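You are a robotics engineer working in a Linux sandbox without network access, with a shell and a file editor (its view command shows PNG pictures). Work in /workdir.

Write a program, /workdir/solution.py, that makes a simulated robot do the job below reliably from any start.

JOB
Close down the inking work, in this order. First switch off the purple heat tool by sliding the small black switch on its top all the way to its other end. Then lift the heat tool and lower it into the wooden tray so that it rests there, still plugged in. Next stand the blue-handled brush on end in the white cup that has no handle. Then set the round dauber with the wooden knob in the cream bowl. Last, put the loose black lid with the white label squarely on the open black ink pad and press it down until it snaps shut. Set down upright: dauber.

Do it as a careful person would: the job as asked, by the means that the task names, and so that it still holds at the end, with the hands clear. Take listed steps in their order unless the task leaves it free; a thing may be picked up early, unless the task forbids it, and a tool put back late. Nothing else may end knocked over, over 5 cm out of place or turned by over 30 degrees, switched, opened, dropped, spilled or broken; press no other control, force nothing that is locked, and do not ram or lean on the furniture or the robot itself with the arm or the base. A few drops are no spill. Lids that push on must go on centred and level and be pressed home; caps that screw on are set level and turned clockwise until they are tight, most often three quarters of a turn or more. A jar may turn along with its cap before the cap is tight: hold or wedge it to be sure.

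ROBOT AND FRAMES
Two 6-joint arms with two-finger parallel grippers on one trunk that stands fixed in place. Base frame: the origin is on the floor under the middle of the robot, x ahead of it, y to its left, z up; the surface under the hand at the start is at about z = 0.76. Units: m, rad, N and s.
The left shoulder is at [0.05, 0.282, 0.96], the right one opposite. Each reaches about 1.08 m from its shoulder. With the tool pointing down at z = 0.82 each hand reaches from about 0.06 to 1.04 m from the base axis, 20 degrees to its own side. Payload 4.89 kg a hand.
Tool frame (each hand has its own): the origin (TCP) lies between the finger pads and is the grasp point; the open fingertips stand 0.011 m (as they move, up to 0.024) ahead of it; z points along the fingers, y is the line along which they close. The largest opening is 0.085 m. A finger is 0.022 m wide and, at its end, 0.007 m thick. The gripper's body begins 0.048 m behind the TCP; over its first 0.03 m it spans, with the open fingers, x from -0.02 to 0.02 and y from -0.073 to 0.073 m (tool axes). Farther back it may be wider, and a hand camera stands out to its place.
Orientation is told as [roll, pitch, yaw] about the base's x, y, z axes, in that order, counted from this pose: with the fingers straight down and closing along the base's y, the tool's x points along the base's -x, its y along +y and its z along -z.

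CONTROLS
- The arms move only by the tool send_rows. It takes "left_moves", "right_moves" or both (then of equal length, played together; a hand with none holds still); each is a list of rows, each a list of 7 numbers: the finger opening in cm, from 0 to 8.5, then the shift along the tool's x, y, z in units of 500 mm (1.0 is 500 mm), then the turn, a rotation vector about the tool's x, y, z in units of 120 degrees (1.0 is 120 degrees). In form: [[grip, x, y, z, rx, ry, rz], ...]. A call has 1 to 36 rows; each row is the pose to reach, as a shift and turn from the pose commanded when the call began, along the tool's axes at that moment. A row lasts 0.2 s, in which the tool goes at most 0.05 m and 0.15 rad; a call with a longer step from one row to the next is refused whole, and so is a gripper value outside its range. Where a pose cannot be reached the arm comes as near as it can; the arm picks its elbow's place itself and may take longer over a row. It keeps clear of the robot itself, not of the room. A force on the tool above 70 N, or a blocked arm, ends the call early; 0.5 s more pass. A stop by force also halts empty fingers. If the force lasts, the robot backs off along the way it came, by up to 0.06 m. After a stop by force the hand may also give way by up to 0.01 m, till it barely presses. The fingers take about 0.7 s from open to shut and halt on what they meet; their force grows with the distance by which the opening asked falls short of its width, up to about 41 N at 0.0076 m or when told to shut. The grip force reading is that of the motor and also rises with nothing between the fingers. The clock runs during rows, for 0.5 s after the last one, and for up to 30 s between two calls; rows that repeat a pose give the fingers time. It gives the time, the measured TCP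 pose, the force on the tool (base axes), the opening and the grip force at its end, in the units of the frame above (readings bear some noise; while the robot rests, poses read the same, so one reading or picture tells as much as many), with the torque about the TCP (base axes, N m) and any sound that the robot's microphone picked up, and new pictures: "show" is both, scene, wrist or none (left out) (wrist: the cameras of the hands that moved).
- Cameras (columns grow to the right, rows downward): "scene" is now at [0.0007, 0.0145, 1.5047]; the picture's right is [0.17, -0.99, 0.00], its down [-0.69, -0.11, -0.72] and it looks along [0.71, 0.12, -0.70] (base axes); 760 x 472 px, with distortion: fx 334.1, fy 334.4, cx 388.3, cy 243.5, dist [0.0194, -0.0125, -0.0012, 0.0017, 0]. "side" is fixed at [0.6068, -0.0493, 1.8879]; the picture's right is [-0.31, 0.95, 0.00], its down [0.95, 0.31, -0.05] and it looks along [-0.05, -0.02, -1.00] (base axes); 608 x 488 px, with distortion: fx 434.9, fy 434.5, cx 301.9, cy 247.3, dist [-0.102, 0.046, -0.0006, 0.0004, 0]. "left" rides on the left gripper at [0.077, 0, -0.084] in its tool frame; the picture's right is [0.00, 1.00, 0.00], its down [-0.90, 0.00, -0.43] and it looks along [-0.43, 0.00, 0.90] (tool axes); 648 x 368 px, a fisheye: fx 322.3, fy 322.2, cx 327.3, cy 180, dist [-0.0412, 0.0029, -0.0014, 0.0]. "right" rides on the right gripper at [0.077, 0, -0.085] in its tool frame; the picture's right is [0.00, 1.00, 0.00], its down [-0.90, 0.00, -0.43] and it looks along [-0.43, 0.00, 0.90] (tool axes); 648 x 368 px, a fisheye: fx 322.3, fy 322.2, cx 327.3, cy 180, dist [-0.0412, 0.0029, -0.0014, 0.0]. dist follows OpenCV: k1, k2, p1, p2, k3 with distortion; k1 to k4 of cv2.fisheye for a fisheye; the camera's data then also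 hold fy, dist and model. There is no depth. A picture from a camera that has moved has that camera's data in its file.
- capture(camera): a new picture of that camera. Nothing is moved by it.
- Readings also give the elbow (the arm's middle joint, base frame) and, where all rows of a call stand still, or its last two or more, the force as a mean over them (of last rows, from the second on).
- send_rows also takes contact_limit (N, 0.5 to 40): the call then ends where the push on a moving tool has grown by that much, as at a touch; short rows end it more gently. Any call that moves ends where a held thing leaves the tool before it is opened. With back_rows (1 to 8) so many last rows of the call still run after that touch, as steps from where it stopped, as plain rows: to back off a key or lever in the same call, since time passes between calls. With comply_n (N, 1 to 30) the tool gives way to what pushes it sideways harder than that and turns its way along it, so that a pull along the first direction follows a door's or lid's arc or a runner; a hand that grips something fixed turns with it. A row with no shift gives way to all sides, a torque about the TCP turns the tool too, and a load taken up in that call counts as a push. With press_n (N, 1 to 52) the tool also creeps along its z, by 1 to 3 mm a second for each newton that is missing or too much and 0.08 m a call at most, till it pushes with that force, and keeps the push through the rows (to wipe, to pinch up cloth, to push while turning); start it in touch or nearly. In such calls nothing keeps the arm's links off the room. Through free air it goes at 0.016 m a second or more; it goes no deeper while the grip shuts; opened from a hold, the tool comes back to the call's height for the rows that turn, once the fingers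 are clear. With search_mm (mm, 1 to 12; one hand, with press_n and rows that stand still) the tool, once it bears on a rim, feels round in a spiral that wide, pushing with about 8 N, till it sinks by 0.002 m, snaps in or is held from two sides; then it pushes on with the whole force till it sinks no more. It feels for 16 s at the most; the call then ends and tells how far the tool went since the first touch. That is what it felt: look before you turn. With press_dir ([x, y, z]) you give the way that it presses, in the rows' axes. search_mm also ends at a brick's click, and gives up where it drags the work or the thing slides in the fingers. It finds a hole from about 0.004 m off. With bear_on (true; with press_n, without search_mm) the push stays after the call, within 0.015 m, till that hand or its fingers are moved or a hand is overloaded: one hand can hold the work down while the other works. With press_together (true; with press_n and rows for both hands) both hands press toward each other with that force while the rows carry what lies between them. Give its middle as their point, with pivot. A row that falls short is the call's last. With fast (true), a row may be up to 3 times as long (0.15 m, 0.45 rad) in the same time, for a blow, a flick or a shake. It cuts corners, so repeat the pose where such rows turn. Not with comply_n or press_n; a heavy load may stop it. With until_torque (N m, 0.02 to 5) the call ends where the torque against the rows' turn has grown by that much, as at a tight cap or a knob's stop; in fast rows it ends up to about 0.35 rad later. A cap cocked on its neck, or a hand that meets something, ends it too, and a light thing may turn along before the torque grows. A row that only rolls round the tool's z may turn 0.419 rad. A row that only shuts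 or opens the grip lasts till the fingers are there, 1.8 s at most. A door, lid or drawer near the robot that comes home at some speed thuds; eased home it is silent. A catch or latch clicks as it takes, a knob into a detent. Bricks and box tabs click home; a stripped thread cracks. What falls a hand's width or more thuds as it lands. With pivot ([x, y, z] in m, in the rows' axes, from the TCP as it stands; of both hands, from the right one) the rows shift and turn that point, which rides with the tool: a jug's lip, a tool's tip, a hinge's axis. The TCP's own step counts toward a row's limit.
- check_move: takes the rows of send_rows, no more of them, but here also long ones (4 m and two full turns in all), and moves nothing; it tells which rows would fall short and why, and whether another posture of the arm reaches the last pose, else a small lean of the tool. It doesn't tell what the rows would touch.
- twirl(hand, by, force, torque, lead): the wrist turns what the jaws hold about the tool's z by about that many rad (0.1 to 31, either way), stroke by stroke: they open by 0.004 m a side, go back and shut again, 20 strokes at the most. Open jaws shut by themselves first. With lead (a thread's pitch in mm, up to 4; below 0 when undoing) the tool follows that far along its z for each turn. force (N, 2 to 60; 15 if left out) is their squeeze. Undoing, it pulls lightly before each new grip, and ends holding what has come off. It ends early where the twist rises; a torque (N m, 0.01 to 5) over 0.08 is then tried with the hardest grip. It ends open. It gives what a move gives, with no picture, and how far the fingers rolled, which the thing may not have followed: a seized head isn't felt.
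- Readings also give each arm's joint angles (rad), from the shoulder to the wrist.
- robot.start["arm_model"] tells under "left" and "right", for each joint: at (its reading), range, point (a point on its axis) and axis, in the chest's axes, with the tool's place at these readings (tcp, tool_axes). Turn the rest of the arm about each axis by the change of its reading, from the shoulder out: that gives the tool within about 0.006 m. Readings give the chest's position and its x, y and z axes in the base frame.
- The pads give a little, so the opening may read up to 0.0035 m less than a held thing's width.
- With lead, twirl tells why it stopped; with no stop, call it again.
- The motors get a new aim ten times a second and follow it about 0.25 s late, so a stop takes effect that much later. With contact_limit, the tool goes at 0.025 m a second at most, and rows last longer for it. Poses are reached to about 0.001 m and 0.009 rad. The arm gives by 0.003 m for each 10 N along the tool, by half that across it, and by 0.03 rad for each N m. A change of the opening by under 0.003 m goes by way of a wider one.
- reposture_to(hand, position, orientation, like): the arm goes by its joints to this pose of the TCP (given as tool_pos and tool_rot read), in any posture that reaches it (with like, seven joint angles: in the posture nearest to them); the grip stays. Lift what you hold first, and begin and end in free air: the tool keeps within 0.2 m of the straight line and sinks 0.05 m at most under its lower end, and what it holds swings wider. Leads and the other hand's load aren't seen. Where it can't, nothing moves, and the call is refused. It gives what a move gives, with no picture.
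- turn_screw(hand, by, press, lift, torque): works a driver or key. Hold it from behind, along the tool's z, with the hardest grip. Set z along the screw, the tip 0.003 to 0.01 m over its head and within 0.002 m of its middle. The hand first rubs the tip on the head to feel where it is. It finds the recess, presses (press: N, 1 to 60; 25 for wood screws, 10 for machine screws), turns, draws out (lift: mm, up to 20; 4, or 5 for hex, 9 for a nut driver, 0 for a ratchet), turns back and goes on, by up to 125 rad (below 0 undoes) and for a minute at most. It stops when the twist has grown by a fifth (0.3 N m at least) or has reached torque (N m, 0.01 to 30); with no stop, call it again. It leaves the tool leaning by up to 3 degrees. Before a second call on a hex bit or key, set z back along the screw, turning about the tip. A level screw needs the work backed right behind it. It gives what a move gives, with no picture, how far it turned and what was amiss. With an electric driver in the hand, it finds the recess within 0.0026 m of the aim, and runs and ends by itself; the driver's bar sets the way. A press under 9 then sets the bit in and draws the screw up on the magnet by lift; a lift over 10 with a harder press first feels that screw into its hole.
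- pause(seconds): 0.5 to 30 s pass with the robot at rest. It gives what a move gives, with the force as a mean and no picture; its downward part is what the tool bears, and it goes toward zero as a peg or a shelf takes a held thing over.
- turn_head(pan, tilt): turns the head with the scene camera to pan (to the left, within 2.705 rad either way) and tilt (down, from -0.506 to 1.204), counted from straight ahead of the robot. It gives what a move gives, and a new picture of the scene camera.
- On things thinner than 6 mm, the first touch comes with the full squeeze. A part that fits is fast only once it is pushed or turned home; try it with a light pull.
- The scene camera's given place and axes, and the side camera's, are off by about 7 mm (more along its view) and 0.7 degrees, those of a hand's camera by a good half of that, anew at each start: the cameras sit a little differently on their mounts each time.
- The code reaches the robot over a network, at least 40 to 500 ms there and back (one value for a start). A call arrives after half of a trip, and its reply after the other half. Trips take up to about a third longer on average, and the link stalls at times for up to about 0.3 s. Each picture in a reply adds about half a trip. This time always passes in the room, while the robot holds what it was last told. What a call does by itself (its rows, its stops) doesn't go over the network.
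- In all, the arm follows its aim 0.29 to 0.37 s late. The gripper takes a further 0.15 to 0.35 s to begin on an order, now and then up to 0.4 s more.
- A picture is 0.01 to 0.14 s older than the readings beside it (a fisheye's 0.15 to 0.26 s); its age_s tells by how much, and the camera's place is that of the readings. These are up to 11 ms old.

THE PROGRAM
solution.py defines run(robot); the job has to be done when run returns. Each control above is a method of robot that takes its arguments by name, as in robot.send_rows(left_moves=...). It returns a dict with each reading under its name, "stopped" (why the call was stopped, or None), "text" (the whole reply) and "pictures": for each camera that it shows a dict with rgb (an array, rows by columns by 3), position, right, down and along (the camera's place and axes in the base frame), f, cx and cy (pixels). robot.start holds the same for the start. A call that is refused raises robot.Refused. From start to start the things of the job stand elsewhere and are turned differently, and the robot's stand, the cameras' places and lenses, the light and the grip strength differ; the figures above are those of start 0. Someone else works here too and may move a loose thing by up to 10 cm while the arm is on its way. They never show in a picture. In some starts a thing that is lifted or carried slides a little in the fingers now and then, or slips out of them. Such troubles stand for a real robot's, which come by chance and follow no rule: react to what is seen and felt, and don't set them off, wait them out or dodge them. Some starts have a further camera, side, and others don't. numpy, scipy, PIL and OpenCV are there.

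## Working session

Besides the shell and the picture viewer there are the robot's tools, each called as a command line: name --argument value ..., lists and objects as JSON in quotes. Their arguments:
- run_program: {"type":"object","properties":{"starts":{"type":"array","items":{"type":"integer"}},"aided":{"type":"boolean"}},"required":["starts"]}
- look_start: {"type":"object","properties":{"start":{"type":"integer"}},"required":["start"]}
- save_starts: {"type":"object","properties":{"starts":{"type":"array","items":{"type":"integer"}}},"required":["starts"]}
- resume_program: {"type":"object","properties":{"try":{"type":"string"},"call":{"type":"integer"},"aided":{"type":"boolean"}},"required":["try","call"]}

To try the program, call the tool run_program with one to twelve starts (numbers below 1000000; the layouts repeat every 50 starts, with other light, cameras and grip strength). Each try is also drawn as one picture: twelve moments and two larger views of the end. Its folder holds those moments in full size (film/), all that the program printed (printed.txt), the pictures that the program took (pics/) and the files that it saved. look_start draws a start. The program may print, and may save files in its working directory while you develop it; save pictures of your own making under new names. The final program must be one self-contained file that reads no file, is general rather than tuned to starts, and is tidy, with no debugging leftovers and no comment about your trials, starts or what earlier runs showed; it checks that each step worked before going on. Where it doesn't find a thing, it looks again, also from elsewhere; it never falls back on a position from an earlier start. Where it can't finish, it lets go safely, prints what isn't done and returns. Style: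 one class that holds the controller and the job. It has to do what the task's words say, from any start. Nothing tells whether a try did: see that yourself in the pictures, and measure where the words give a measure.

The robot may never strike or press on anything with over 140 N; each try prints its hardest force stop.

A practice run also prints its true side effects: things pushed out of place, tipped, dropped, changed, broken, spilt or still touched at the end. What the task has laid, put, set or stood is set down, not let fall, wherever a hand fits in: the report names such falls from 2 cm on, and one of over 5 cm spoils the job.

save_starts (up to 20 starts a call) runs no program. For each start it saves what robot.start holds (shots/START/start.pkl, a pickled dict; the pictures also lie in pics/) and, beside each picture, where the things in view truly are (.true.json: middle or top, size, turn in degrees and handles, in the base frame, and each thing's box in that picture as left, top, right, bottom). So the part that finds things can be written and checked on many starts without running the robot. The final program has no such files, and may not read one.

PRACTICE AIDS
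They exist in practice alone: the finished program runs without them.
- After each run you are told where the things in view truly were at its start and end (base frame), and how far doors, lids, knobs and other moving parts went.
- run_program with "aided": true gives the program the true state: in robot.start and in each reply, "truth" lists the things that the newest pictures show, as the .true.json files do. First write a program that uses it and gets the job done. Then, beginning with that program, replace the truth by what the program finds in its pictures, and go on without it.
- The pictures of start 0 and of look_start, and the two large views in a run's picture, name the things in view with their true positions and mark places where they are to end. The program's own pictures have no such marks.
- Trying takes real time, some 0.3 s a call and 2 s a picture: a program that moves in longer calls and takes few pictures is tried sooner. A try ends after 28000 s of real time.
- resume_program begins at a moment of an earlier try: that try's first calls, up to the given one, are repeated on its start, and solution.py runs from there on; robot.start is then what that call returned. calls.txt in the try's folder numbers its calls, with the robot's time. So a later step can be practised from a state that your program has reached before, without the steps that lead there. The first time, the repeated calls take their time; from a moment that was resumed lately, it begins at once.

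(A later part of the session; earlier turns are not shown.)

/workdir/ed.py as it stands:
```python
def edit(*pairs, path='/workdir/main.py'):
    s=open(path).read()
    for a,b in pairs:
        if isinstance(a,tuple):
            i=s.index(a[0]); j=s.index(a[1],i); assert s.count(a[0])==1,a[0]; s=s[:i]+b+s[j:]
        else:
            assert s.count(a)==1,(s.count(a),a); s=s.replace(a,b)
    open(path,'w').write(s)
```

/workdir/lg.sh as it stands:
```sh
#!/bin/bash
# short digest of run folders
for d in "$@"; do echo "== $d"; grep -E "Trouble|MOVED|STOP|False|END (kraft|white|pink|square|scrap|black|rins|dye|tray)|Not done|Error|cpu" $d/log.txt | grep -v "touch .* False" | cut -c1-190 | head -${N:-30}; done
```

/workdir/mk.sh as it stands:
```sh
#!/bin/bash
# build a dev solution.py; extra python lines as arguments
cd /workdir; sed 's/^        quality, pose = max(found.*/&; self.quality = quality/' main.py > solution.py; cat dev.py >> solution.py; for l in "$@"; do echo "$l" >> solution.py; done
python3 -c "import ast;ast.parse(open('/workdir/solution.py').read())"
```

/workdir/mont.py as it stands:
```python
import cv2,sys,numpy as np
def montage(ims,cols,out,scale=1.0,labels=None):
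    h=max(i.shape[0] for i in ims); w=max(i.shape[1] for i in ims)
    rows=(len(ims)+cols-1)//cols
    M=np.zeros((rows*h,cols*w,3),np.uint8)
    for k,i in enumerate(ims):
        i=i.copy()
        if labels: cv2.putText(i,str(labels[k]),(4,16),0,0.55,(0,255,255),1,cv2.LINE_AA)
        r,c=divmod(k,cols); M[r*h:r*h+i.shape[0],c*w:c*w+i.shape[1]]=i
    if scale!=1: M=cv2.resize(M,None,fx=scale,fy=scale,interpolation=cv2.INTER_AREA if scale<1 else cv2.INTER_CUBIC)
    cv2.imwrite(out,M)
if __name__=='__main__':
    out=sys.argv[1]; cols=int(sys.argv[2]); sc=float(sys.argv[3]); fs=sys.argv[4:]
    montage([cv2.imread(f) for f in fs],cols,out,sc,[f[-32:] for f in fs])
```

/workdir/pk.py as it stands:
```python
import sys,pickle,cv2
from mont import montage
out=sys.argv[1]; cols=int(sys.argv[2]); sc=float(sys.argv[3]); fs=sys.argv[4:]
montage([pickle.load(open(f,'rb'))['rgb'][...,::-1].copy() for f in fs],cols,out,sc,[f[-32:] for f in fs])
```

run_program --starts '[10,11,18,28,20,25]' --aided true

```text
start 10: the program ran to its end; ended at 308 s after 118 calls; force stops 0; side effects: none; picture: runs/016_start10/film.png
truly, at the start (base frame, m): heat tool switch middle [0.873, -0.41, 0.82], slid to 0.012 (shut 0.0, open 0.012); heat tool middle [0.872, -0.411, 0.788], turned 29.0 degrees; tray for finished cards middle [0.63, -0.185, 0.772], turned 86.0 degrees; wash brush middle [0.587, 0.1, 0.765], turned 111.0 degrees; rinsing cup middle [0.463, -0.101, 0.8], turned 63.0 degrees; ink dauber middle [0.859, 0.141, 0.814], turned -90.0 degrees; dye bowl middle [0.528, 0.298, 0.782], turned 85.0 degrees; black ink pad middle [0.859, 0.141, 0.771], turned -74.0 degrees; square acrylic block middle [0.752, 0.129, 0.77], turned -77.0 degrees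; long lettering stamp middle [0.752, 0.129, 0.764], turned 103.0 degrees; ink pad lid middle [0.77, -0.09, 0.766], turned -90.0 degrees; pink ledger card middle [0.815, 0.333, 0.763], turned -82.0 degrees
truly, at the end (base frame, m): heat tool switch middle [0.63, -0.191, 0.826], slid to 0.0 (shut 0.0, open 0.012); heat tool middle [0.63, -0.177, 0.794], turned -91.0 degrees; tray for finished cards middle [0.63, -0.185, 0.772], turned 86.0 degrees; wash brush middle [0.587, 0.1, 0.765], turned 111.0 degrees; rinsing cup middle [0.463, -0.101, 0.8], turned 63.0 degrees; ink dauber middle [0.859, 0.141, 0.814], turned -90.0 degrees; dye bowl middle [0.528, 0.298, 0.782], turned 85.0 degrees; black ink pad middle [0.859, 0.141, 0.771], turned -74.0 degrees; heat tool cord middle [0.622, -0.471, 0.767]
truly, parts that move: heat tool switch slides from 0 (shut) to 12 (open) mm: 12 at the start, -0 to 12 on the way, 0 at the end

start 11: the program ran to its end; ended at 754 s after 339 calls; force stops 0; side effects: backing card was pushed out of place; picture: runs/016_start11/film.png
truly, at the start (base frame, m): heat tool switch middle [0.825, -0.349, 0.82], slid to 0.012 (shut 0.0, open 0.012); heat tool middle [0.824, -0.35, 0.788], turned 12.0 degrees; tray for finished cards middle [0.454, -0.179, 0.772], turned 98.0 degrees; wash brush middle [0.414, 0.108, 0.765], turned -114.0 degrees; rinsing cup middle [0.551, 0.03, 0.8], turned -8.0 degrees; ink dauber middle [0.81, 0.191, 0.814], turned -90.0 degrees; dye bowl middle [0.444, 0.36, 0.782], turned -146.0 degrees; black ink pad middle [0.81, 0.191, 0.771], turned -74.0 degrees; white tag middle [0.69, -0.26, 0.76], turned -96.0 degrees; kraft backing card middle [0.685, -0.4, 0.76], turned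 -86.0 degrees; heat tool cord middle [0.713, -0.432, 0.766]; square acrylic block middle [0.702, 0.178, 0.77], turned -77.0 degrees; heat tool plug middle [0.845, -0.473, 0.835], turned 180.0 degrees; long lettering stamp middle [0.702, 0.178, 0.764], turned 103.0 degrees; ink pad lid middle [0.72, -0.04, 0.766], turned -90.0 degrees
truly, at the end (base frame, m): heat tool switch middle [0.46, -0.183, 0.827], slid to 0.0 (shut 0.0, open 0.012); heat tool middle [0.455, -0.17, 0.795], turned -79.0 degrees; tray for finished cards middle [0.454, -0.179, 0.772], turned 98.0 degrees; wash brush middle [0.414, 0.108, 0.765], turned -114.0 degrees; rinsing cup middle [0.551, 0.03, 0.8], turned -8.0 degrees; ink dauber middle [0.81, 0.191, 0.814], turned -90.0 degrees; dye bowl middle [0.444, 0.36, 0.782], turned -146.0 degrees; black ink pad middle [0.81, 0.191, 0.771], turned -74.0 degrees; heat tool cord middle [0.542, -0.413, 0.786]; kraft backing card middle [0.577, -0.408, 0.76], turned -116.0 degrees
truly, parts that move: heat tool switch slides from 0 (shut) to 12 (open) mm: 12 at the start, -0 to 12 on the way, 0 at the end

start 18: the program ran to its end; ended at 322 s after 165 calls; force stops 0; side effects: none; picture: runs/016_start18/film.png
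truly, at the start (base frame, m): heat tool switch middle [0.743, -0.17, 0.82], slid to 0.012 (shut 0.0, open 0.012); heat tool middle [0.742, -0.171, 0.788], turned 19.0 degrees; tray for finished cards middle [0.49, -0.162, 0.772], turned -100.0 degrees; wash brush middle [0.508, 0.085, 0.765], turned -90.0 degrees; rinsing cup middle [0.424, 0.086, 0.8], turned -135.0 degrees; ink dauber middle [0.81, 0.191, 0.814], turned -90.0 degrees; dye bowl middle [0.489, 0.435, 0.782], turned -165.0 degrees; black ink pad middle [0.81, 0.191, 0.771], turned -74.0 degrees; white tag middle [0.69, -0.26, 0.76], turned -96.0 degrees; ink pad lid middle [0.72, -0.04, 0.766], turned -90.0 degrees; square acrylic block middle [0.702, 0.178, 0.77], turned -77.0 degrees; heat tool cord middle [0.659, -0.377, 0.765]; long lettering stamp middle [0.702, 0.178, 0.764], turned 103.0 degrees; pink ledger card middle [0.766, 0.383, 0.763], turned -82.0 degrees; kraft backing card middle [0.685, -0.4, 0.76], turned -86.0 degrees
truly, at the end (base frame, m): heat tool switch middle [0.492, -0.165, 0.828], slid to 0.0 (shut 0.0, open 0.012); heat tool middle [0.494, -0.152, 0.795], turned -100.0 degrees; tray for finished cards middle [0.49, -0.161, 0.772], turned -100.0 degrees; wash brush middle [0.508, 0.085, 0.765], turned -90.0 degrees; rinsing cup middle [0.424, 0.086, 0.8], turned -135.0 degrees; ink dauber middle [0.81, 0.191, 0.814], turned -90.0 degrees; dye bowl middle [0.489, 0.435, 0.782], turned -165.0 degrees; black ink pad middle [0.81, 0.191, 0.771], turned -74.0 degrees; heat tool cord middle [0.463, -0.427, 0.734]
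truly, parts that move: heat tool switch slides from 0 (shut) to 12 (open) mm: 12 at the start, -0 to 12 on the way, 0 at the end

start 28: the program ran to its end; ended at 641 s after 320 calls; force stops 0; side effects: none; picture: runs/016_start28/film.png
truly, at the start (base frame, m): heat tool switch middle [0.874, -0.366, 0.82], slid to 0.012 (shut 0.0, open 0.012); heat tool middle [0.874, -0.367, 0.788], turned 46.0 degrees; tray for finished cards middle [0.574, -0.226, 0.772], turned 146.0 degrees; wash brush middle [0.514, 0.114, 0.765], turned 159.0 degrees; rinsing cup middle [0.569, -0.032, 0.8], turned -77.0 degrees; ink dauber middle [0.86, 0.141, 0.814], turned -90.0 degrees; dye bowl middle [0.635, 0.292, 0.782], turned -28.0 degrees; black ink pad middle [0.86, 0.141, 0.771], turned -74.0 degrees; white tag middle [0.74, -0.31, 0.76], turned -96.0 degrees; kraft backing card middle [0.735, -0.45, 0.76], turned -86.0 degrees; heat tool cord middle [0.77, -0.45, 0.765]; square acrylic block middle [0.752, 0.128, 0.77], turned -77.0 degrees; long lettering stamp middle [0.752, 0.128, 0.764], turned 103.0 degrees; heat tool plug middle [0.895, -0.523, 0.835], turned 180.0 degrees; ink pad lid middle [0.77, -0.09, 0.766], turned -90.0 degrees
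truly, at the end (base frame, m): heat tool switch middle [0.579, -0.228, 0.826], slid to -0.0 (shut 0.0, open 0.012); heat tool middle [0.568, -0.222, 0.794], turned -33.0 degrees; tray for finished cards middle [0.574, -0.226, 0.772], turned 146.0 degrees; wash brush middle [0.514, 0.114, 0.765], turned 159.0 degrees; rinsing cup middle [0.569, -0.032, 0.8], turned -77.0 degrees; ink dauber middle [0.86, 0.141, 0.814], turned -90.0 degrees; dye bowl middle [0.635, 0.292, 0.782], turned -28.0 degrees; black ink pad middle [0.86, 0.141, 0.771], turned -74.0 degrees; heat tool cord middle [0.614, -0.494, 0.766]
truly, parts that move: heat tool switch slides from 0 (shut) to 12 (open) mm: 12 at the start, -0 to 12 on the way, -0 at the end

start 20: the program ran to its end; ended at 253 s after 119 calls; force stops 0; side effects: none; picture: runs/016_start20/film.png
truly, at the start (base frame, m): heat tool switch middle [0.777, -0.223, 0.82], slid to 0.012 (shut 0.0, open 0.012); heat tool middle [0.776, -0.223, 0.788], turned -9.0 degrees; tray for finished cards middle [0.591, -0.128, 0.772], turned 91.0 degrees; wash brush middle [0.584, 0.187, 0.765], turned -142.0 degrees; rinsing cup middle [0.62, 0.057, 0.8], turned -90.0 degrees; ink dauber middle [0.86, 0.191, 0.814], turned -90.0 degrees; dye bowl middle [0.646, 0.43, 0.782], turned -58.0 degrees; black ink pad middle [0.86, 0.191, 0.771], turned -74.0 degrees; white tag middle [0.74, -0.26, 0.76], turned -96.0 degrees; heat tool cord middle [0.707, -0.41, 0.765]; kraft backing card middle [0.735, -0.4, 0.76], turned -86.0 degrees; square acrylic block middle [0.752, 0.178, 0.77], turned -77.0 degrees
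truly, at the end (base frame, m): heat tool switch middle [0.591, -0.131, 0.828], slid to 0.0 (shut 0.0, open 0.012); heat tool middle [0.591, -0.118, 0.796], turned -89.0 degrees; tray for finished cards middle [0.591, -0.127, 0.772], turned 91.0 degrees; wash brush middle [0.584, 0.187, 0.765], turned -142.0 degrees; rinsing cup middle [0.62, 0.057, 0.8], turned -90.0 degrees; ink dauber middle [0.86, 0.191, 0.814], turned -90.0 degrees; dye bowl middle [0.646, 0.43, 0.782], turned -58.0 degrees; black ink pad middle [0.86, 0.191, 0.771], turned -74.0 degrees; heat tool cord middle [0.582, -0.447, 0.766]
truly, parts that move: heat tool switch slides from 0 (shut) to 12 (open) mm: 12 at the start, -0 to 12 on the way, 0 at the end

start 25: the program ran to its end; ended at 268 s after 119 calls; force stops 0; side effects: none; picture: runs/016_start25/film.png
truly, at the start (base frame, m): heat tool switch middle [0.744, -0.215, 0.82], slid to 0.012 (shut 0.0, open 0.012); heat tool middle [0.744, -0.216, 0.788], turned 86.0 degrees; tray for finished cards middle [0.489, -0.166, 0.772], turned 162.0 degrees; wash brush middle [0.415, 0.058, 0.765], turned -59.0 degrees; rinsing cup middle [0.601, 0.005, 0.8], turned 58.0 degrees; ink dauber middle [0.81, 0.191, 0.814], turned -90.0 degrees; dye bowl middle [0.537, 0.216, 0.782], turned 79.0 degrees; black ink pad middle [0.81, 0.191, 0.771], turned -74.0 degrees; square acrylic block middle [0.702, 0.178, 0.77], turned -77.0 degrees; long lettering stamp middle [0.702, 0.178, 0.764], turned 103.0 degrees; heat tool cord middle [0.664, -0.356, 0.765]; white tag middle [0.69, -0.26, 0.76], turned -96.0 degrees; kraft backing card middle [0.685, -0.4, 0.76], turned -86.0 degrees; ink pad lid middle [0.72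, -0.04, 0.766], turned -90.0 degrees
truly, at the end (base frame, m): heat tool switch middle [0.491, -0.167, 0.828], slid to 0.0 (shut 0.0, open 0.012); heat tool middle [0.479, -0.163, 0.796], turned -18.0 degrees; tray for finished cards middle [0.488, -0.166, 0.772], turned 162.0 degrees; wash brush middle [0.415, 0.058, 0.765], turned -59.0 degrees; rinsing cup middle [0.601, 0.005, 0.8], turned 58.0 degrees; ink dauber middle [0.81, 0.191, 0.814], turned -90.0 degrees; dye bowl middle [0.537, 0.216, 0.782], turned 79.0 degrees; black ink pad middle [0.81, 0.191, 0.771], turned -74.0 degrees; heat tool cord middle [0.544, -0.441, 0.766]
truly, parts that move: heat tool switch slides from 0 (shut) to 12 (open) mm: 12 at the start, -0 to 12 on the way, 0 at the end
```

```bash
cd /workdir && for s in 11 18 28; do echo "=== $s"; awk '/STEP stow_tool/,0' runs/016_start$s/log.txt | grep -v "load heat\|find tag True\|lift_tool\|descend" | cut -c1-140 | head -48; done; N=8 ./lg.sh runs/016_start{10,20,25}
```

```text
=== 11
STEP stow_tool call 62 t 153.7
   cord [ -34. -126. -171. -183. -257. -206.]
   MOVED kraft backing card [0.685, -0.4, 0.76] -86.0 -> [0.509, -0.407, 0.76] -136.0 0
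   24 c90 stow_tool-bring track tray True 0.64 err [ 0.5 -0.8  0.5] 0.1 tilt 0
   25 c94 stow_tool-set_down track tray True 0.51 err [-0.4 -1.   0.5] 1.0 tilt 0
   touch 1.1 True
   27 c104 is_in_tray-look_at track heat tool True 0.81 err [ 2.1 -1.4  0. ] 0.4 tilt 3
   27 c104 is_in_tray-look_at track tray True 0.83 err [ 1.5 -1.1  0.5] 0.3 tilt 0
RESULT stow_tool True
STEP stand_brush call 105 t 250.6
STEP set_dauber call 105 t 250.6
STEP close_pad call 105 t 250.6
STEP slide_papers_back call 106 t 252.1
   31 c118 are_papers_home-survey find card True 1.0 err [1.4 0.6 0. ] 0.1 tilt 0
   32 c121 slide_papers_back-look_at track card True 1.0 err [ 0.6 -0.2  0. ] 0.4 tilt 0
   touch 0.6 True
   MOVED kraft backing card [0.509, -0.407, 0.76] -136.0 -> [0.514, -0.407, 0.76] -134.0 0
   press True [0.1, -0.3, 0.7] [-174.4  -19.7    0. ] 0.07
   36 c138 are_papers_home-survey find card True 1.0 err [0.8 0.5 0. ] 0.1 tilt 0
   37 c141 slide_papers_back-look_at track card True 0.98 err [ 0.1 -0.1  0. ] 0.3 tilt 0
   touch 0.7 True
   MOVED kraft backing card [0.515, -0.407, 0.76] -134.0 -> [0.521, -0.407, 0.76] -132.0 0
   press True [-0.6, 0.1, 1.0] [-161.2   -8.     0. ] 0.07
   41 c158 are_papers_home-survey find card True 1.0 err [1.4 0.8 0. ] -0.1 tilt 0
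   42 c161 slide_papers_back-look_at track card True 0.98 err [ 0.8 -0.1  0. ] 0.0 tilt 0
   touch 0.7 True
   MOVED kraft backing card [0.521, -0.407, 0.76] -132.0 -> [0.536, -0.407, 0.76] -127.0 0
   press True [0.0, 0.3, 1.1] [-148.1  -18.7   -0.2] 0.07
   46 c178 are_papers_home-survey find card True 1.0 err [1.4 1.  0. ] -0.6 tilt 0
   47 c181 slide_papers_back-look_at track card True 1.0 err [0.5 0.1 0. ] -0.5 tilt 0
   touch 0.7 True
   MOVED kraft backing card [0.536, -0.407, 0.76] -127.0 -> [0.541, -0.407, 0.76] -127.0 0
   press True [-0.9, -0.2, -0.7] [-146.   -19.2   -0.2] 0.07
   51 c198 are_papers_home-survey find card True 1.0 err [0.9 0.7 0. ] 0.6 tilt 0
   52 c201 slide_papers_back-look_at track card True 1.0 err [ 0.3 -0.   0. ] 0.5 tilt 0
   touch 0.6 True
   MOVED kraft backing card [0.541, -0.407, 0.76] -127.0 -> [0.545, -0.407, 0.76] -125.0 0
   press True [-0.7, 0.0, 2.4] [-141.2  -18.7    0. ] 0.07
   56 c218 are_papers_home-survey find card True 1.0 err [1.6 1.5 0. ] -0.1 tilt 0
   57 c221 slide_papers_back-look_at track card True 0.98 err [0.8 0.7 0. ] 0.1 tilt 0
   touch 0.6 True
   MOVED kraft backing card [0.545, -0.407, 0.76] -125.0 -> [0.551, -0.408, 0.76] -124.0 0
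   press True [-0.8, -0.4, 1.4] [-136.3  -19.2   -0.1] 0.07
   61 c238 are_papers_home-survey find card True 1.0 err [1.3 1.2 0. ] 0.2 tilt 0
   62 c241 slide_papers_back-look_at track card True 1.0 err [0.9 0.3 0. ] 0.4 tilt 0
   touch 0.7 True
   MOVED kraft backing card [0.551, -0.408, 0.76] -124.0 -> [0.556, -0.408, 0.76] -122.0 0
   press True [0.3, 0.0, 1.8] [-127.7   -7.9    0.1] 0.07
=== 18
STEP stow_tool call 62 t 133.7
   cord [ -39. -113. -159. -153. -216. -165.]
   MOVED wooden stamp [0.9, -0.145, 0.772] -10.0 -> [0.904, -0.149, 0.772] -3.0 0
   STOP stopped in row 11 (right hand): the held thing left the tool; the commanded pose is now the measured one
Trouble: the heat tool slipped out of the fingers.
   30 c109 seek-look_at find heat tool True 0.72 err [-0.3  0.2  0. ] -0.1 tilt 0
Trouble: the heat tool was not seen at its place.
   cord [ -45. -114. -154. -154. -217. -171.]
   38 c136 stow_tool-bring track tray True 0.95 err [ 1.3 -0.9  0.5] -0.2 tilt 0
   39 c140 stow_tool-set_down track tray True 0.59 err [ 1.7 -0.8  0.5] -0.1 tilt 0
   touch 0.9 True
   41 c150 is_in_tray-look_at track heat tool True 0.76 err [ 0.4 -1.   0. ] 0.4 tilt 1
   41 c150 is_in_tray-look_at track tray True 0.95 err [ 0.3 -0.9  0.5] -0.2 tilt 0
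RESULT stow_tool True
STEP stand_brush call 151 t 295.2
STEP set_dauber call 151 t 295.2
STEP close_pad call 151 t 295.2
STEP slide_papers_back call 152 t 296.3
   45 c164 are_papers_home-survey find card True 1.0 err [0.2 1.2 0. ] 0.4 tilt 0
RESULT slide_papers_back True
END heat tool switch moved 251 turned 0 [0.492, -0.165, 0.828] None 0.0
END heat tool moved 249 turned 61 [0.494, -0.152, 0.795] 1 
END wooden stamp moved 6 turned 7 [0.904, -0.149, 0.772] 0 
cpu 60 t 321.9 pics 46
=== 28
STEP stow_tool call 62 t 136.6
   cord [  46.  -91. -160. -177. -235. -189.]
   MOVED kraft backing card [0.735, -0.45, 0.76] -86.0 -> [0.661, -0.461, 0.76] -83.0 0
   24 c91 stow_tool-bring track tray True 0.63 err [0.4 0.4 0.5] -0.3 tilt 0
   25 c95 stow_tool-set_down track tray True 0.36 err [0.8 1.  0.5] 1.8 tilt 0
   touch 2.1 True
   27 c105 is_in_tray-look_at track heat tool True 0.8 err [-0.2 -0.4  1. ] 0.1 tilt 1
   27 c105 is_in_tray-look_at track tray True 0.99 err [-1.5  0.5  0.5] -0.1 tilt 0
RESULT stow_tool True
STEP stand_brush call 106 t 223.3
STEP set_dauber call 106 t 223.3
STEP close_pad call 106 t 223.3
STEP slide_papers_back call 107 t 224.4
   31 c119 are_papers_home-survey find card True 0.98 err [-2.3  2.2  0. ] 0.7 tilt 0
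   32 c122 slide_papers_back-look_at track card True 0.97 err [-2.2  0.1  0. ] 0.4 tilt 0
   touch 0.6 True
   MOVED kraft backing card [0.659, -0.463, 0.76] -83.0 -> [0.663, -0.463, 0.76] -83.0 0
   press True [-0.5, 0.1, 1.9] [-71.  -14.1  -0.1] 0.045
   36 c139 are_papers_home-survey find card True 0.98 err [-2.1  2.9  0. ] 1.1 tilt 0
   37 c142 slide_papers_back-look_at track card True 0.98 err [-1.8  0.8  0. ] 0.4 tilt 0
   touch 0.3 True
   MOVED kraft backing card [0.663, -0.463, 0.76] -83.0 -> [0.667, -0.463, 0.76] -83.0 0
   press True [-0.3, 0.1, 0.3] [-65.  -14.    0.1] 0.045
   41 c159 are_papers_home-survey find card True 0.96 err [-2.5  2.3  0. ] 1.0 tilt 0
   42 c162 slide_papers_back-look_at track card True 0.97 err [-2.   0.1  0. ] 0.1 tilt 0
   touch 0.3 True
   press True [-0.9, -0.7, 1.4] [-64.7 -12.5   0.2] 0.045
   46 c179 are_papers_home-survey find card True 0.93 err [-1.6  3.   0. ] 0.6 tilt 0
   47 c182 slide_papers_back-look_at track card True 0.98 err [-1.8  0.7  0. ] 0.1 tilt 0
   touch 0.6 True
   MOVED kraft backing card [0.669, -0.462, 0.76] -83.0 -> [0.673, -0.462, 0.76] -83.0 0
   press True [-0.4, 0.3, 1.6] [-60.2 -12.8  -0.3] 0.045
   51 c199 are_papers_home-survey find card True 0.99 err [-1.4  2.7  0. ] -0.3 tilt 0
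   52 c202 slide_papers_back-look_at track card True 0.95 err [-2.   0.7  0. ] 0.0 tilt 0
   touch 0.6 True
   MOVED kraft backing card [0.673, -0.462, 0.76] -83.0 -> [0.677, -0.461, 0.76] -83.0 0
   press True [-0.2, -0.4, 0.0] [-53.8 -11.3  -0.3] 0.045
   56 c219 are_papers_home-survey find card True 0.97 err [-1.9  2.6  0. ] -0.6 tilt 0
   57 c222 slide_papers_back-look_at track card True 0.96 err [-2.5  0.3  0. ] -0.3 tilt 0
   touch 0.6 True
   MOVED kraft backing card [0.677, -0.461, 0.76] -83.0 -> [0.681, -0.461, 0.76] -83.0 0
   press True [-0.9, 1.1, 2.0] [-52.9 -11.1  -0.1] 0.045
   61 c239 are_papers_home-survey find card True 0.98 err [-1.4  2.4  0. ] 0.2 tilt 0
   62 c242 slide_papers_back-look_at track card True 0.94 err [-1.6  0.1  0. ] 0.4 tilt 0
   touch 0.4 True
   MOVED kraft backing card [0.681, -0.461, 0.76] -84.0 -> [0.685, -0.46, 0.76] -83.0 0
   press True [0.5, -0.4, -0.2] [-46.5 -10.7   0.1] 0.045
   66 c259 are_papers_home-survey find card True 0.98 err [-1.5  2.1  0. ] 0.2 tilt 0
== runs/016_start10
cpu 52 t 307.4 pics 32
== runs/016_start20
cpu 56 t 253.4 pics 32
== runs/016_start25
cpu 55 t 268.2 pics 32
```

```bash
cd /workdir && python3 - <<'E'
from ed import edit
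edit((", 0.004, press_n=3, contact_limit=5)", ", 0.004, press_n=3)"))
E
./mk.sh "SKIP=('stand_brush','set_dauber','close_pad')"
```

```text
(no output)
```

run_program --starts '[11,28,60,61,78,56]' --aided true

```text
start 11: the program ran to its end; ended at 381 s after 161 calls; force stops 0; side effects: none; picture: runs/017_start11/film.png
truly, at the start (base frame, m): heat tool switch middle [0.825, -0.349, 0.82], slid to 0.012 (shut 0.0, open 0.012); heat tool middle [0.824, -0.35, 0.788], turned 12.0 degrees; tray for finished cards middle [0.454, -0.179, 0.772], turned 98.0 degrees; wash brush middle [0.414, 0.108, 0.765], turned -114.0 degrees; rinsing cup middle [0.551, 0.03, 0.8], turned -8.0 degrees; ink dauber middle [0.81, 0.191, 0.814], turned -90.0 degrees; dye bowl middle [0.444, 0.36, 0.782], turned -146.0 degrees; black ink pad middle [0.81, 0.191, 0.771], turned -74.0 degrees; white tag middle [0.69, -0.26, 0.76], turned -96.0 degrees; kraft backing card middle [0.685, -0.4, 0.76], turned -86.0 degrees; heat tool cord middle [0.713, -0.432, 0.766]; square acrylic block middle [0.702, 0.178, 0.77], turned -77.0 degrees; heat tool plug middle [0.845, -0.473, 0.835], turned 180.0 degrees; long lettering stamp middle [0.702, 0.178, 0.764], turned 103.0 degrees; ink pad lid middle [0.72, -0.04, 0.766], turned -90.0 degrees
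truly, at the end (base frame, m): heat tool switch middle [0.458, -0.182, 0.827], slid to 0.0 (shut 0.0, open 0.012); heat tool middle [0.453, -0.169, 0.795], turned -82.0 degrees; tray for finished cards middle [0.454, -0.179, 0.772], turned 98.0 degrees; wash brush middle [0.414, 0.108, 0.765], turned -114.0 degrees; rinsing cup middle [0.551, 0.03, 0.8], turned -8.0 degrees; ink dauber middle [0.81, 0.191, 0.814], turned -90.0 degrees; dye bowl middle [0.444, 0.36, 0.782], turned -146.0 degrees; black ink pad middle [0.81, 0.191, 0.771], turned -74.0 degrees; heat tool cord middle [0.536, -0.41, 0.784]
truly, parts that move: heat tool switch slides from 0 (shut) to 12 (open) mm: 12 at the start, -0 to 12 on the way, 0 at the end

start 28: the program ran to its end; ended at 290 s after 139 calls; force stops 0; side effects: none; picture: runs/017_start28/film.png
truly, at the start (base frame, m): heat tool switch middle [0.874, -0.366, 0.82], slid to 0.012 (shut 0.0, open 0.012); heat tool middle [0.874, -0.367, 0.788], turned 46.0 degrees; tray for finished cards middle [0.574, -0.226, 0.772], turned 146.0 degrees; wash brush middle [0.514, 0.114, 0.765], turned 159.0 degrees; rinsing cup middle [0.569, -0.032, 0.8], turned -77.0 degrees; ink dauber middle [0.86, 0.141, 0.814], turned -90.0 degrees; dye bowl middle [0.635, 0.292, 0.782], turned -28.0 degrees; black ink pad middle [0.86, 0.141, 0.771], turned -74.0 degrees; white tag middle [0.74, -0.31, 0.76], turned -96.0 degrees; kraft backing card middle [0.735, -0.45, 0.76], turned -86.0 degrees; heat tool cord middle [0.77, -0.45, 0.765]; square acrylic block middle [0.752, 0.128, 0.77], turned -77.0 degrees; long lettering stamp middle [0.752, 0.128, 0.764], turned 103.0 degrees; heat tool plug middle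 [0.895, -0.523, 0.835], turned 180.0 degrees; ink pad lid middle [0.77, -0.09, 0.766], turned -90.0 degrees
truly, at the end (base frame, m): heat tool switch middle [0.578, -0.229, 0.826], slid to -0.0 (shut 0.0, open 0.012); heat tool middle [0.567, -0.222, 0.794], turned -33.0 degrees; tray for finished cards middle [0.573, -0.226, 0.772], turned 146.0 degrees; wash brush middle [0.514, 0.114, 0.765], turned 159.0 degrees; rinsing cup middle [0.569, -0.032, 0.8], turned -77.0 degrees; ink dauber middle [0.86, 0.141, 0.814], turned -90.0 degrees; dye bowl middle [0.635, 0.292, 0.782], turned -28.0 degrees; black ink pad middle [0.86, 0.141, 0.771], turned -74.0 degrees; heat tool cord middle [0.612, -0.492, 0.766]
truly, parts that move: heat tool switch slides from 0 (shut) to 12 (open) mm: 12 at the start, -0 to 12 on the way, -0 at the end

start 60: the program ran to its end; ended at 250 s after 118 calls; force stops 0; side effects: none; picture: runs/017_start60/film.png
truly, at the start (base frame, m): heat tool switch middle [0.873, -0.41, 0.82], slid to 0.012 (shut 0.0, open 0.012); heat tool middle [0.872, -0.411, 0.788], turned 29.0 degrees; tray for finished cards middle [0.63, -0.185, 0.772], turned 86.0 degrees; wash brush middle [0.587, 0.1, 0.765], turned 111.0 degrees; rinsing cup middle [0.463, -0.101, 0.8], turned 63.0 degrees; ink dauber middle [0.859, 0.141, 0.814], turned -90.0 degrees; dye bowl middle [0.528, 0.298, 0.782], turned 85.0 degrees; black ink pad middle [0.859, 0.141, 0.771], turned -74.0 degrees; square acrylic block middle [0.752, 0.129, 0.77], turned -77.0 degrees; long lettering stamp middle [0.752, 0.129, 0.764], turned 103.0 degrees; pink ledger card middle [0.815, 0.333, 0.763], turned -82.0 degrees; scrap paper sheet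 middle [0.855, 0.372, 0.763]
truly, at the end (base frame, m): heat tool switch middle [0.63, -0.189, 0.827], slid to 0.0 (shut 0.0, open 0.012); heat tool middle [0.631, -0.176, 0.795], turned -94.0 degrees; tray for finished cards middle [0.63, -0.185, 0.772], turned 86.0 degrees; wash brush middle [0.587, 0.1, 0.765], turned 111.0 degrees; rinsing cup middle [0.463, -0.101, 0.8], turned 63.0 degrees; ink dauber middle [0.859, 0.141, 0.814], turned -90.0 degrees; dye bowl middle [0.528, 0.298, 0.782], turned 85.0 degrees; black ink pad middle [0.859, 0.141, 0.771], turned -74.0 degrees; heat tool cord middle [0.621, -0.471, 0.769]
truly, parts that move: heat tool switch slides from 0 (shut) to 12 (open) mm: 12 at the start, -0 to 12 on the way, 0 at the end

start 61: the program ran to its end; ended at 296 s after 141 calls; force stops 0; side effects: none; picture: runs/017_start61/film.png
truly, at the start (base frame, m): heat tool switch middle [0.825, -0.349, 0.82], slid to 0.012 (shut 0.0, open 0.012); heat tool middle [0.824, -0.35, 0.788], turned 12.0 degrees; tray for finished cards middle [0.454, -0.179, 0.772], turned 98.0 degrees; wash brush middle [0.414, 0.108, 0.765], turned -114.0 degrees; rinsing cup middle [0.551, 0.03, 0.8], turned -8.0 degrees; ink dauber middle [0.81, 0.191, 0.814], turned -90.0 degrees; dye bowl middle [0.444, 0.36, 0.782], turned -146.0 degrees; black ink pad middle [0.81, 0.191, 0.771], turned -74.0 degrees; square acrylic block middle [0.702, 0.178, 0.77], turned -77.0 degrees; long lettering stamp middle [0.702, 0.178, 0.764], turned 103.0 degrees; pink ledger card middle [0.766, 0.383, 0.763], turned -82.0 degrees; scrap paper sheet middle [0.806, 0.422, 0.763]; small monogram stamp middle [0.878, 0.151, 0.764], turned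 -106.0 degrees; craft mat middle [0.899, 0.416, 0.761], turned -90.0 degrees; white tag middle [0.69, -0.26, 0.76], turned -96.0 degrees; postcard lettering stamp middle [0.921, 0.203, 0.764], turned -165.0 degrees
truly, at the end (base frame, m): heat tool switch middle [0.458, -0.182, 0.827], slid to 0.0 (shut 0.0, open 0.012); heat tool middle [0.453, -0.17, 0.795], turned -81.0 degrees; tray for finished cards middle [0.454, -0.179, 0.772], turned 98.0 degrees; wash brush middle [0.414, 0.108, 0.765], turned -114.0 degrees; rinsing cup middle [0.551, 0.03, 0.8], turned -8.0 degrees; ink dauber middle [0.81, 0.191, 0.814], turned -90.0 degrees; dye bowl middle [0.444, 0.36, 0.782], turned -146.0 degrees; black ink pad middle [0.81, 0.191, 0.771], turned -74.0 degrees; heat tool cord middle [0.537, -0.41, 0.784]; kraft backing card middle [0.66, -0.417, 0.76], turned -92.0 degrees
truly, parts that move: heat tool switch slides from 0 (shut) to 12 (open) mm: 12 at the start, -0 to 12 on the way, 0 at the end

start 78: the program ran to its end; ended at 282 s after 137 calls; force stops 0; side effects: none; picture: runs/017_start78/film.png
truly, at the start (base frame, m): heat tool switch middle [0.874, -0.366, 0.82], slid to 0.012 (shut 0.0, open 0.012); heat tool middle [0.874, -0.367, 0.788], turned 46.0 degrees; tray for finished cards middle [0.574, -0.226, 0.772], turned 146.0 degrees; wash brush middle [0.514, 0.114, 0.765], turned 159.0 degrees; rinsing cup middle [0.569, -0.032, 0.8], turned -77.0 degrees; ink dauber middle [0.86, 0.141, 0.814], turned -90.0 degrees; dye bowl middle [0.635, 0.292, 0.782], turned -28.0 degrees; black ink pad middle [0.86, 0.141, 0.771], turned -74.0 degrees
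truly, at the end (base frame, m): heat tool switch middle [0.579, -0.228, 0.826], slid to 0.0 (shut 0.0, open 0.012); heat tool middle [0.568, -0.221, 0.794], turned -31.0 degrees; tray for finished cards middle [0.573, -0.226, 0.772], turned 146.0 degrees; wash brush middle [0.514, 0.114, 0.765], turned 159.0 degrees; rinsing cup middle [0.569, -0.032, 0.8], turned -77.0 degrees; ink dauber middle [0.86, 0.141, 0.814], turned -90.0 degrees; dye bowl middle [0.635, 0.292, 0.782], turned -28.0 degrees; black ink pad middle [0.86, 0.141, 0.771], turned -74.0 degrees; heat tool cord middle [0.62, -0.497, 0.766]
truly, parts that move: heat tool switch slides from 0 (shut) to 12 (open) mm: 12 at the start, -0 to 12 on the way, 0 at the end

start 56: the program ran to its end; ended at 243 s after 118 calls; force stops 0; side effects: none; picture: runs/017_start56/film.png
truly, at the start (base frame, m): heat tool switch middle [0.8, -0.312, 0.82], slid to 0.012 (shut 0.0, open 0.012); heat tool middle [0.799, -0.312, 0.788], turned 38.0 degrees; tray for finished cards middle [0.516, -0.163, 0.772], turned -172.0 degrees; wash brush middle [0.526, 0.012, 0.765], turned 140.0 degrees; rinsing cup middle [0.581, 0.255, 0.8], turned -119.0 degrees; ink dauber middle [0.81, 0.191, 0.814], turned -90.0 degrees; dye bowl middle [0.448, 0.398, 0.782], turned -21.0 degrees; black ink pad middle [0.81, 0.191, 0.771], turned -74.0 degrees; kraft backing card middle [0.685, -0.4, 0.76], turned -86.0 degrees; heat tool cord middle [0.708, -0.404, 0.765]; white tag middle [0.69, -0.26, 0.76], turned -96.0 degrees; heat tool plug middle [0.845, -0.473, 0.835], turned 180.0 degrees; square acrylic block middle [0.702, 0.178, 0.77], turned -77.0 degrees; long lettering stamp middle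 [0.702, 0.178, 0.764], turned 103.0 degrees
truly, at the end (base frame, m): heat tool switch middle [0.522, -0.162, 0.826], slid to 0.0 (shut 0.0, open 0.012); heat tool middle [0.509, -0.164, 0.794], turned 9.0 degrees; tray for finished cards middle [0.516, -0.163, 0.772], turned -172.0 degrees; wash brush middle [0.526, 0.012, 0.765], turned 140.0 degrees; rinsing cup middle [0.581, 0.255, 0.8], turned -119.0 degrees; ink dauber middle [0.81, 0.191, 0.814], turned -90.0 degrees; dye bowl middle [0.448, 0.398, 0.782], turned -21.0 degrees; black ink pad middle [0.81, 0.191, 0.771], turned -74.0 degrees; heat tool cord middle [0.575, -0.408, 0.765]
truly, parts that move: heat tool switch slides from 0 (shut) to 12 (open) mm: 12 at the start, -0 to 12 on the way, 0 at the end
```

```bash
cd /workdir && for s in 11 28 61 78 60 56; do echo "=== $s"; awk '/STEP stow_tool/,0' runs/017_start$s/log.txt | grep "MOVED\|press\|Trouble\|END kr\|END wh\|END tray" | cut -c1-140 | head -48; done; python3 pk.py v/a.png 3 0.7 runs/017_start{11,61,28,78}/*slide_papers_back-look_at.pkl
```

```text
=== 11
   MOVED kraft backing card [0.685, -0.4, 0.76] -86.0 -> [0.511, -0.417, 0.76] -126.0 0
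   MOVED kraft backing card [0.511, -0.417, 0.76] -126.0 -> [0.614, -0.422, 0.76] -101.0 0
   press False [-1.8, -0.1, 3.0] [ 0.1 -0.9 -0.6] 0.07
   MOVED kraft backing card [0.614, -0.422, 0.76] -101.0 -> [0.678, -0.404, 0.76] -88.0 0
   press False [-1.0, -1.0, 3.3] [-0.5 -0.2 -0.4] 0.07
END kraft backing card moved 8 turned 2 [0.678, -0.404, 0.76] 0 
=== 28
   MOVED kraft backing card [0.735, -0.45, 0.76] -86.0 -> [0.666, -0.458, 0.76] -83.0 0
   MOVED kraft backing card [0.665, -0.461, 0.76] -83.0 -> [0.708, -0.456, 0.76] -84.0 0
   press False [-1.4, 0.2, 2.4] [-0.2  0.2 -0.6] 0.045
END kraft backing card moved 28 turned 2 [0.708, -0.456, 0.76] 0 
=== 61
   MOVED kraft backing card [0.685, -0.4, 0.76] -86.0 -> [0.511, -0.418, 0.76] -130.0 0
   MOVED kraft backing card [0.511, -0.418, 0.76] -130.0 -> [0.626, -0.415, 0.76] -101.0 0
   MOVED kraft backing card [0.626, -0.415, 0.76] -101.0 -> [0.66, -0.417, 0.76] -92.0 0
   press False [-1.6, -0.2, 2.6] [-0.6  0.1 -0.3] 0.07
END kraft backing card moved 30 turned 6 [0.66, -0.417, 0.76] 0 
=== 78
   MOVED kraft backing card [0.735, -0.45, 0.76] -86.0 -> [0.693, -0.465, 0.76] -80.0 0
   MOVED kraft backing card [0.693, -0.465, 0.76] -80.0 -> [0.719, -0.456, 0.76] -84.0 0
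   press False [-1.2, -0.1, 3.1] [ 0.   0.8 -0.2] 0.045
END kraft backing card moved 17 turned 2 [0.719, -0.456, 0.76] 0 
=== 60
   MOVED kraft backing card [0.735, -0.45, 0.76] -86.0 -> [0.71, -0.446, 0.76] -91.0 0
END kraft backing card moved 25 turned 5 [0.71, -0.446, 0.76] 0 
=== 56
```

View /workdir/v/a.png

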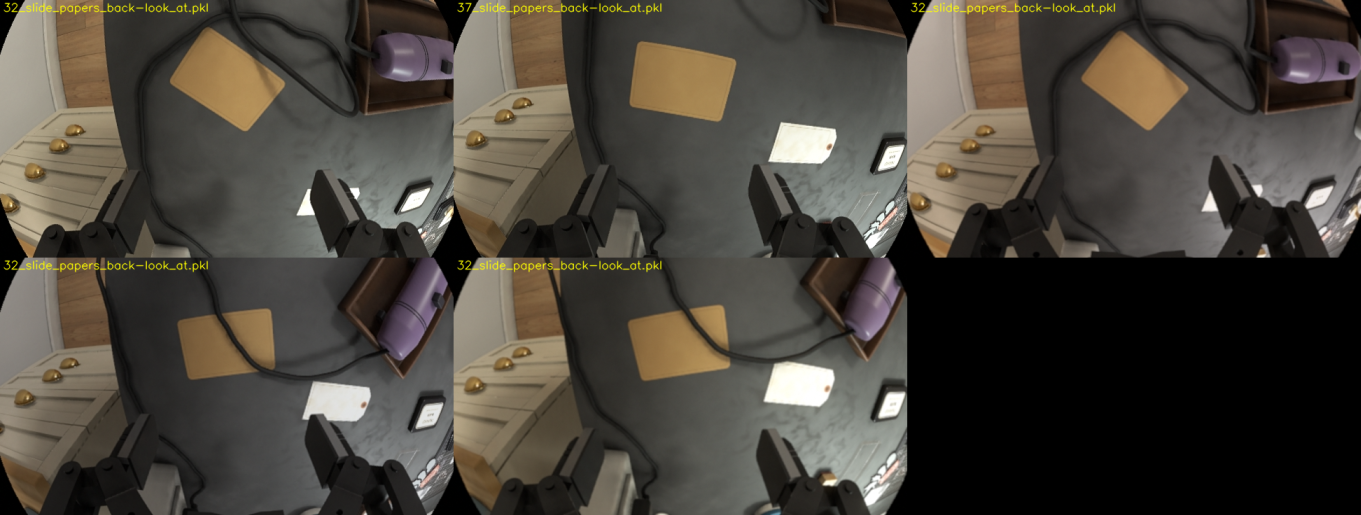

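```bash
cd /workdir && sed -i 's/0.004, press_n=3)/0.004, press_n=4)/' main.py && ./mk.sh
```

```text
(no output)
```

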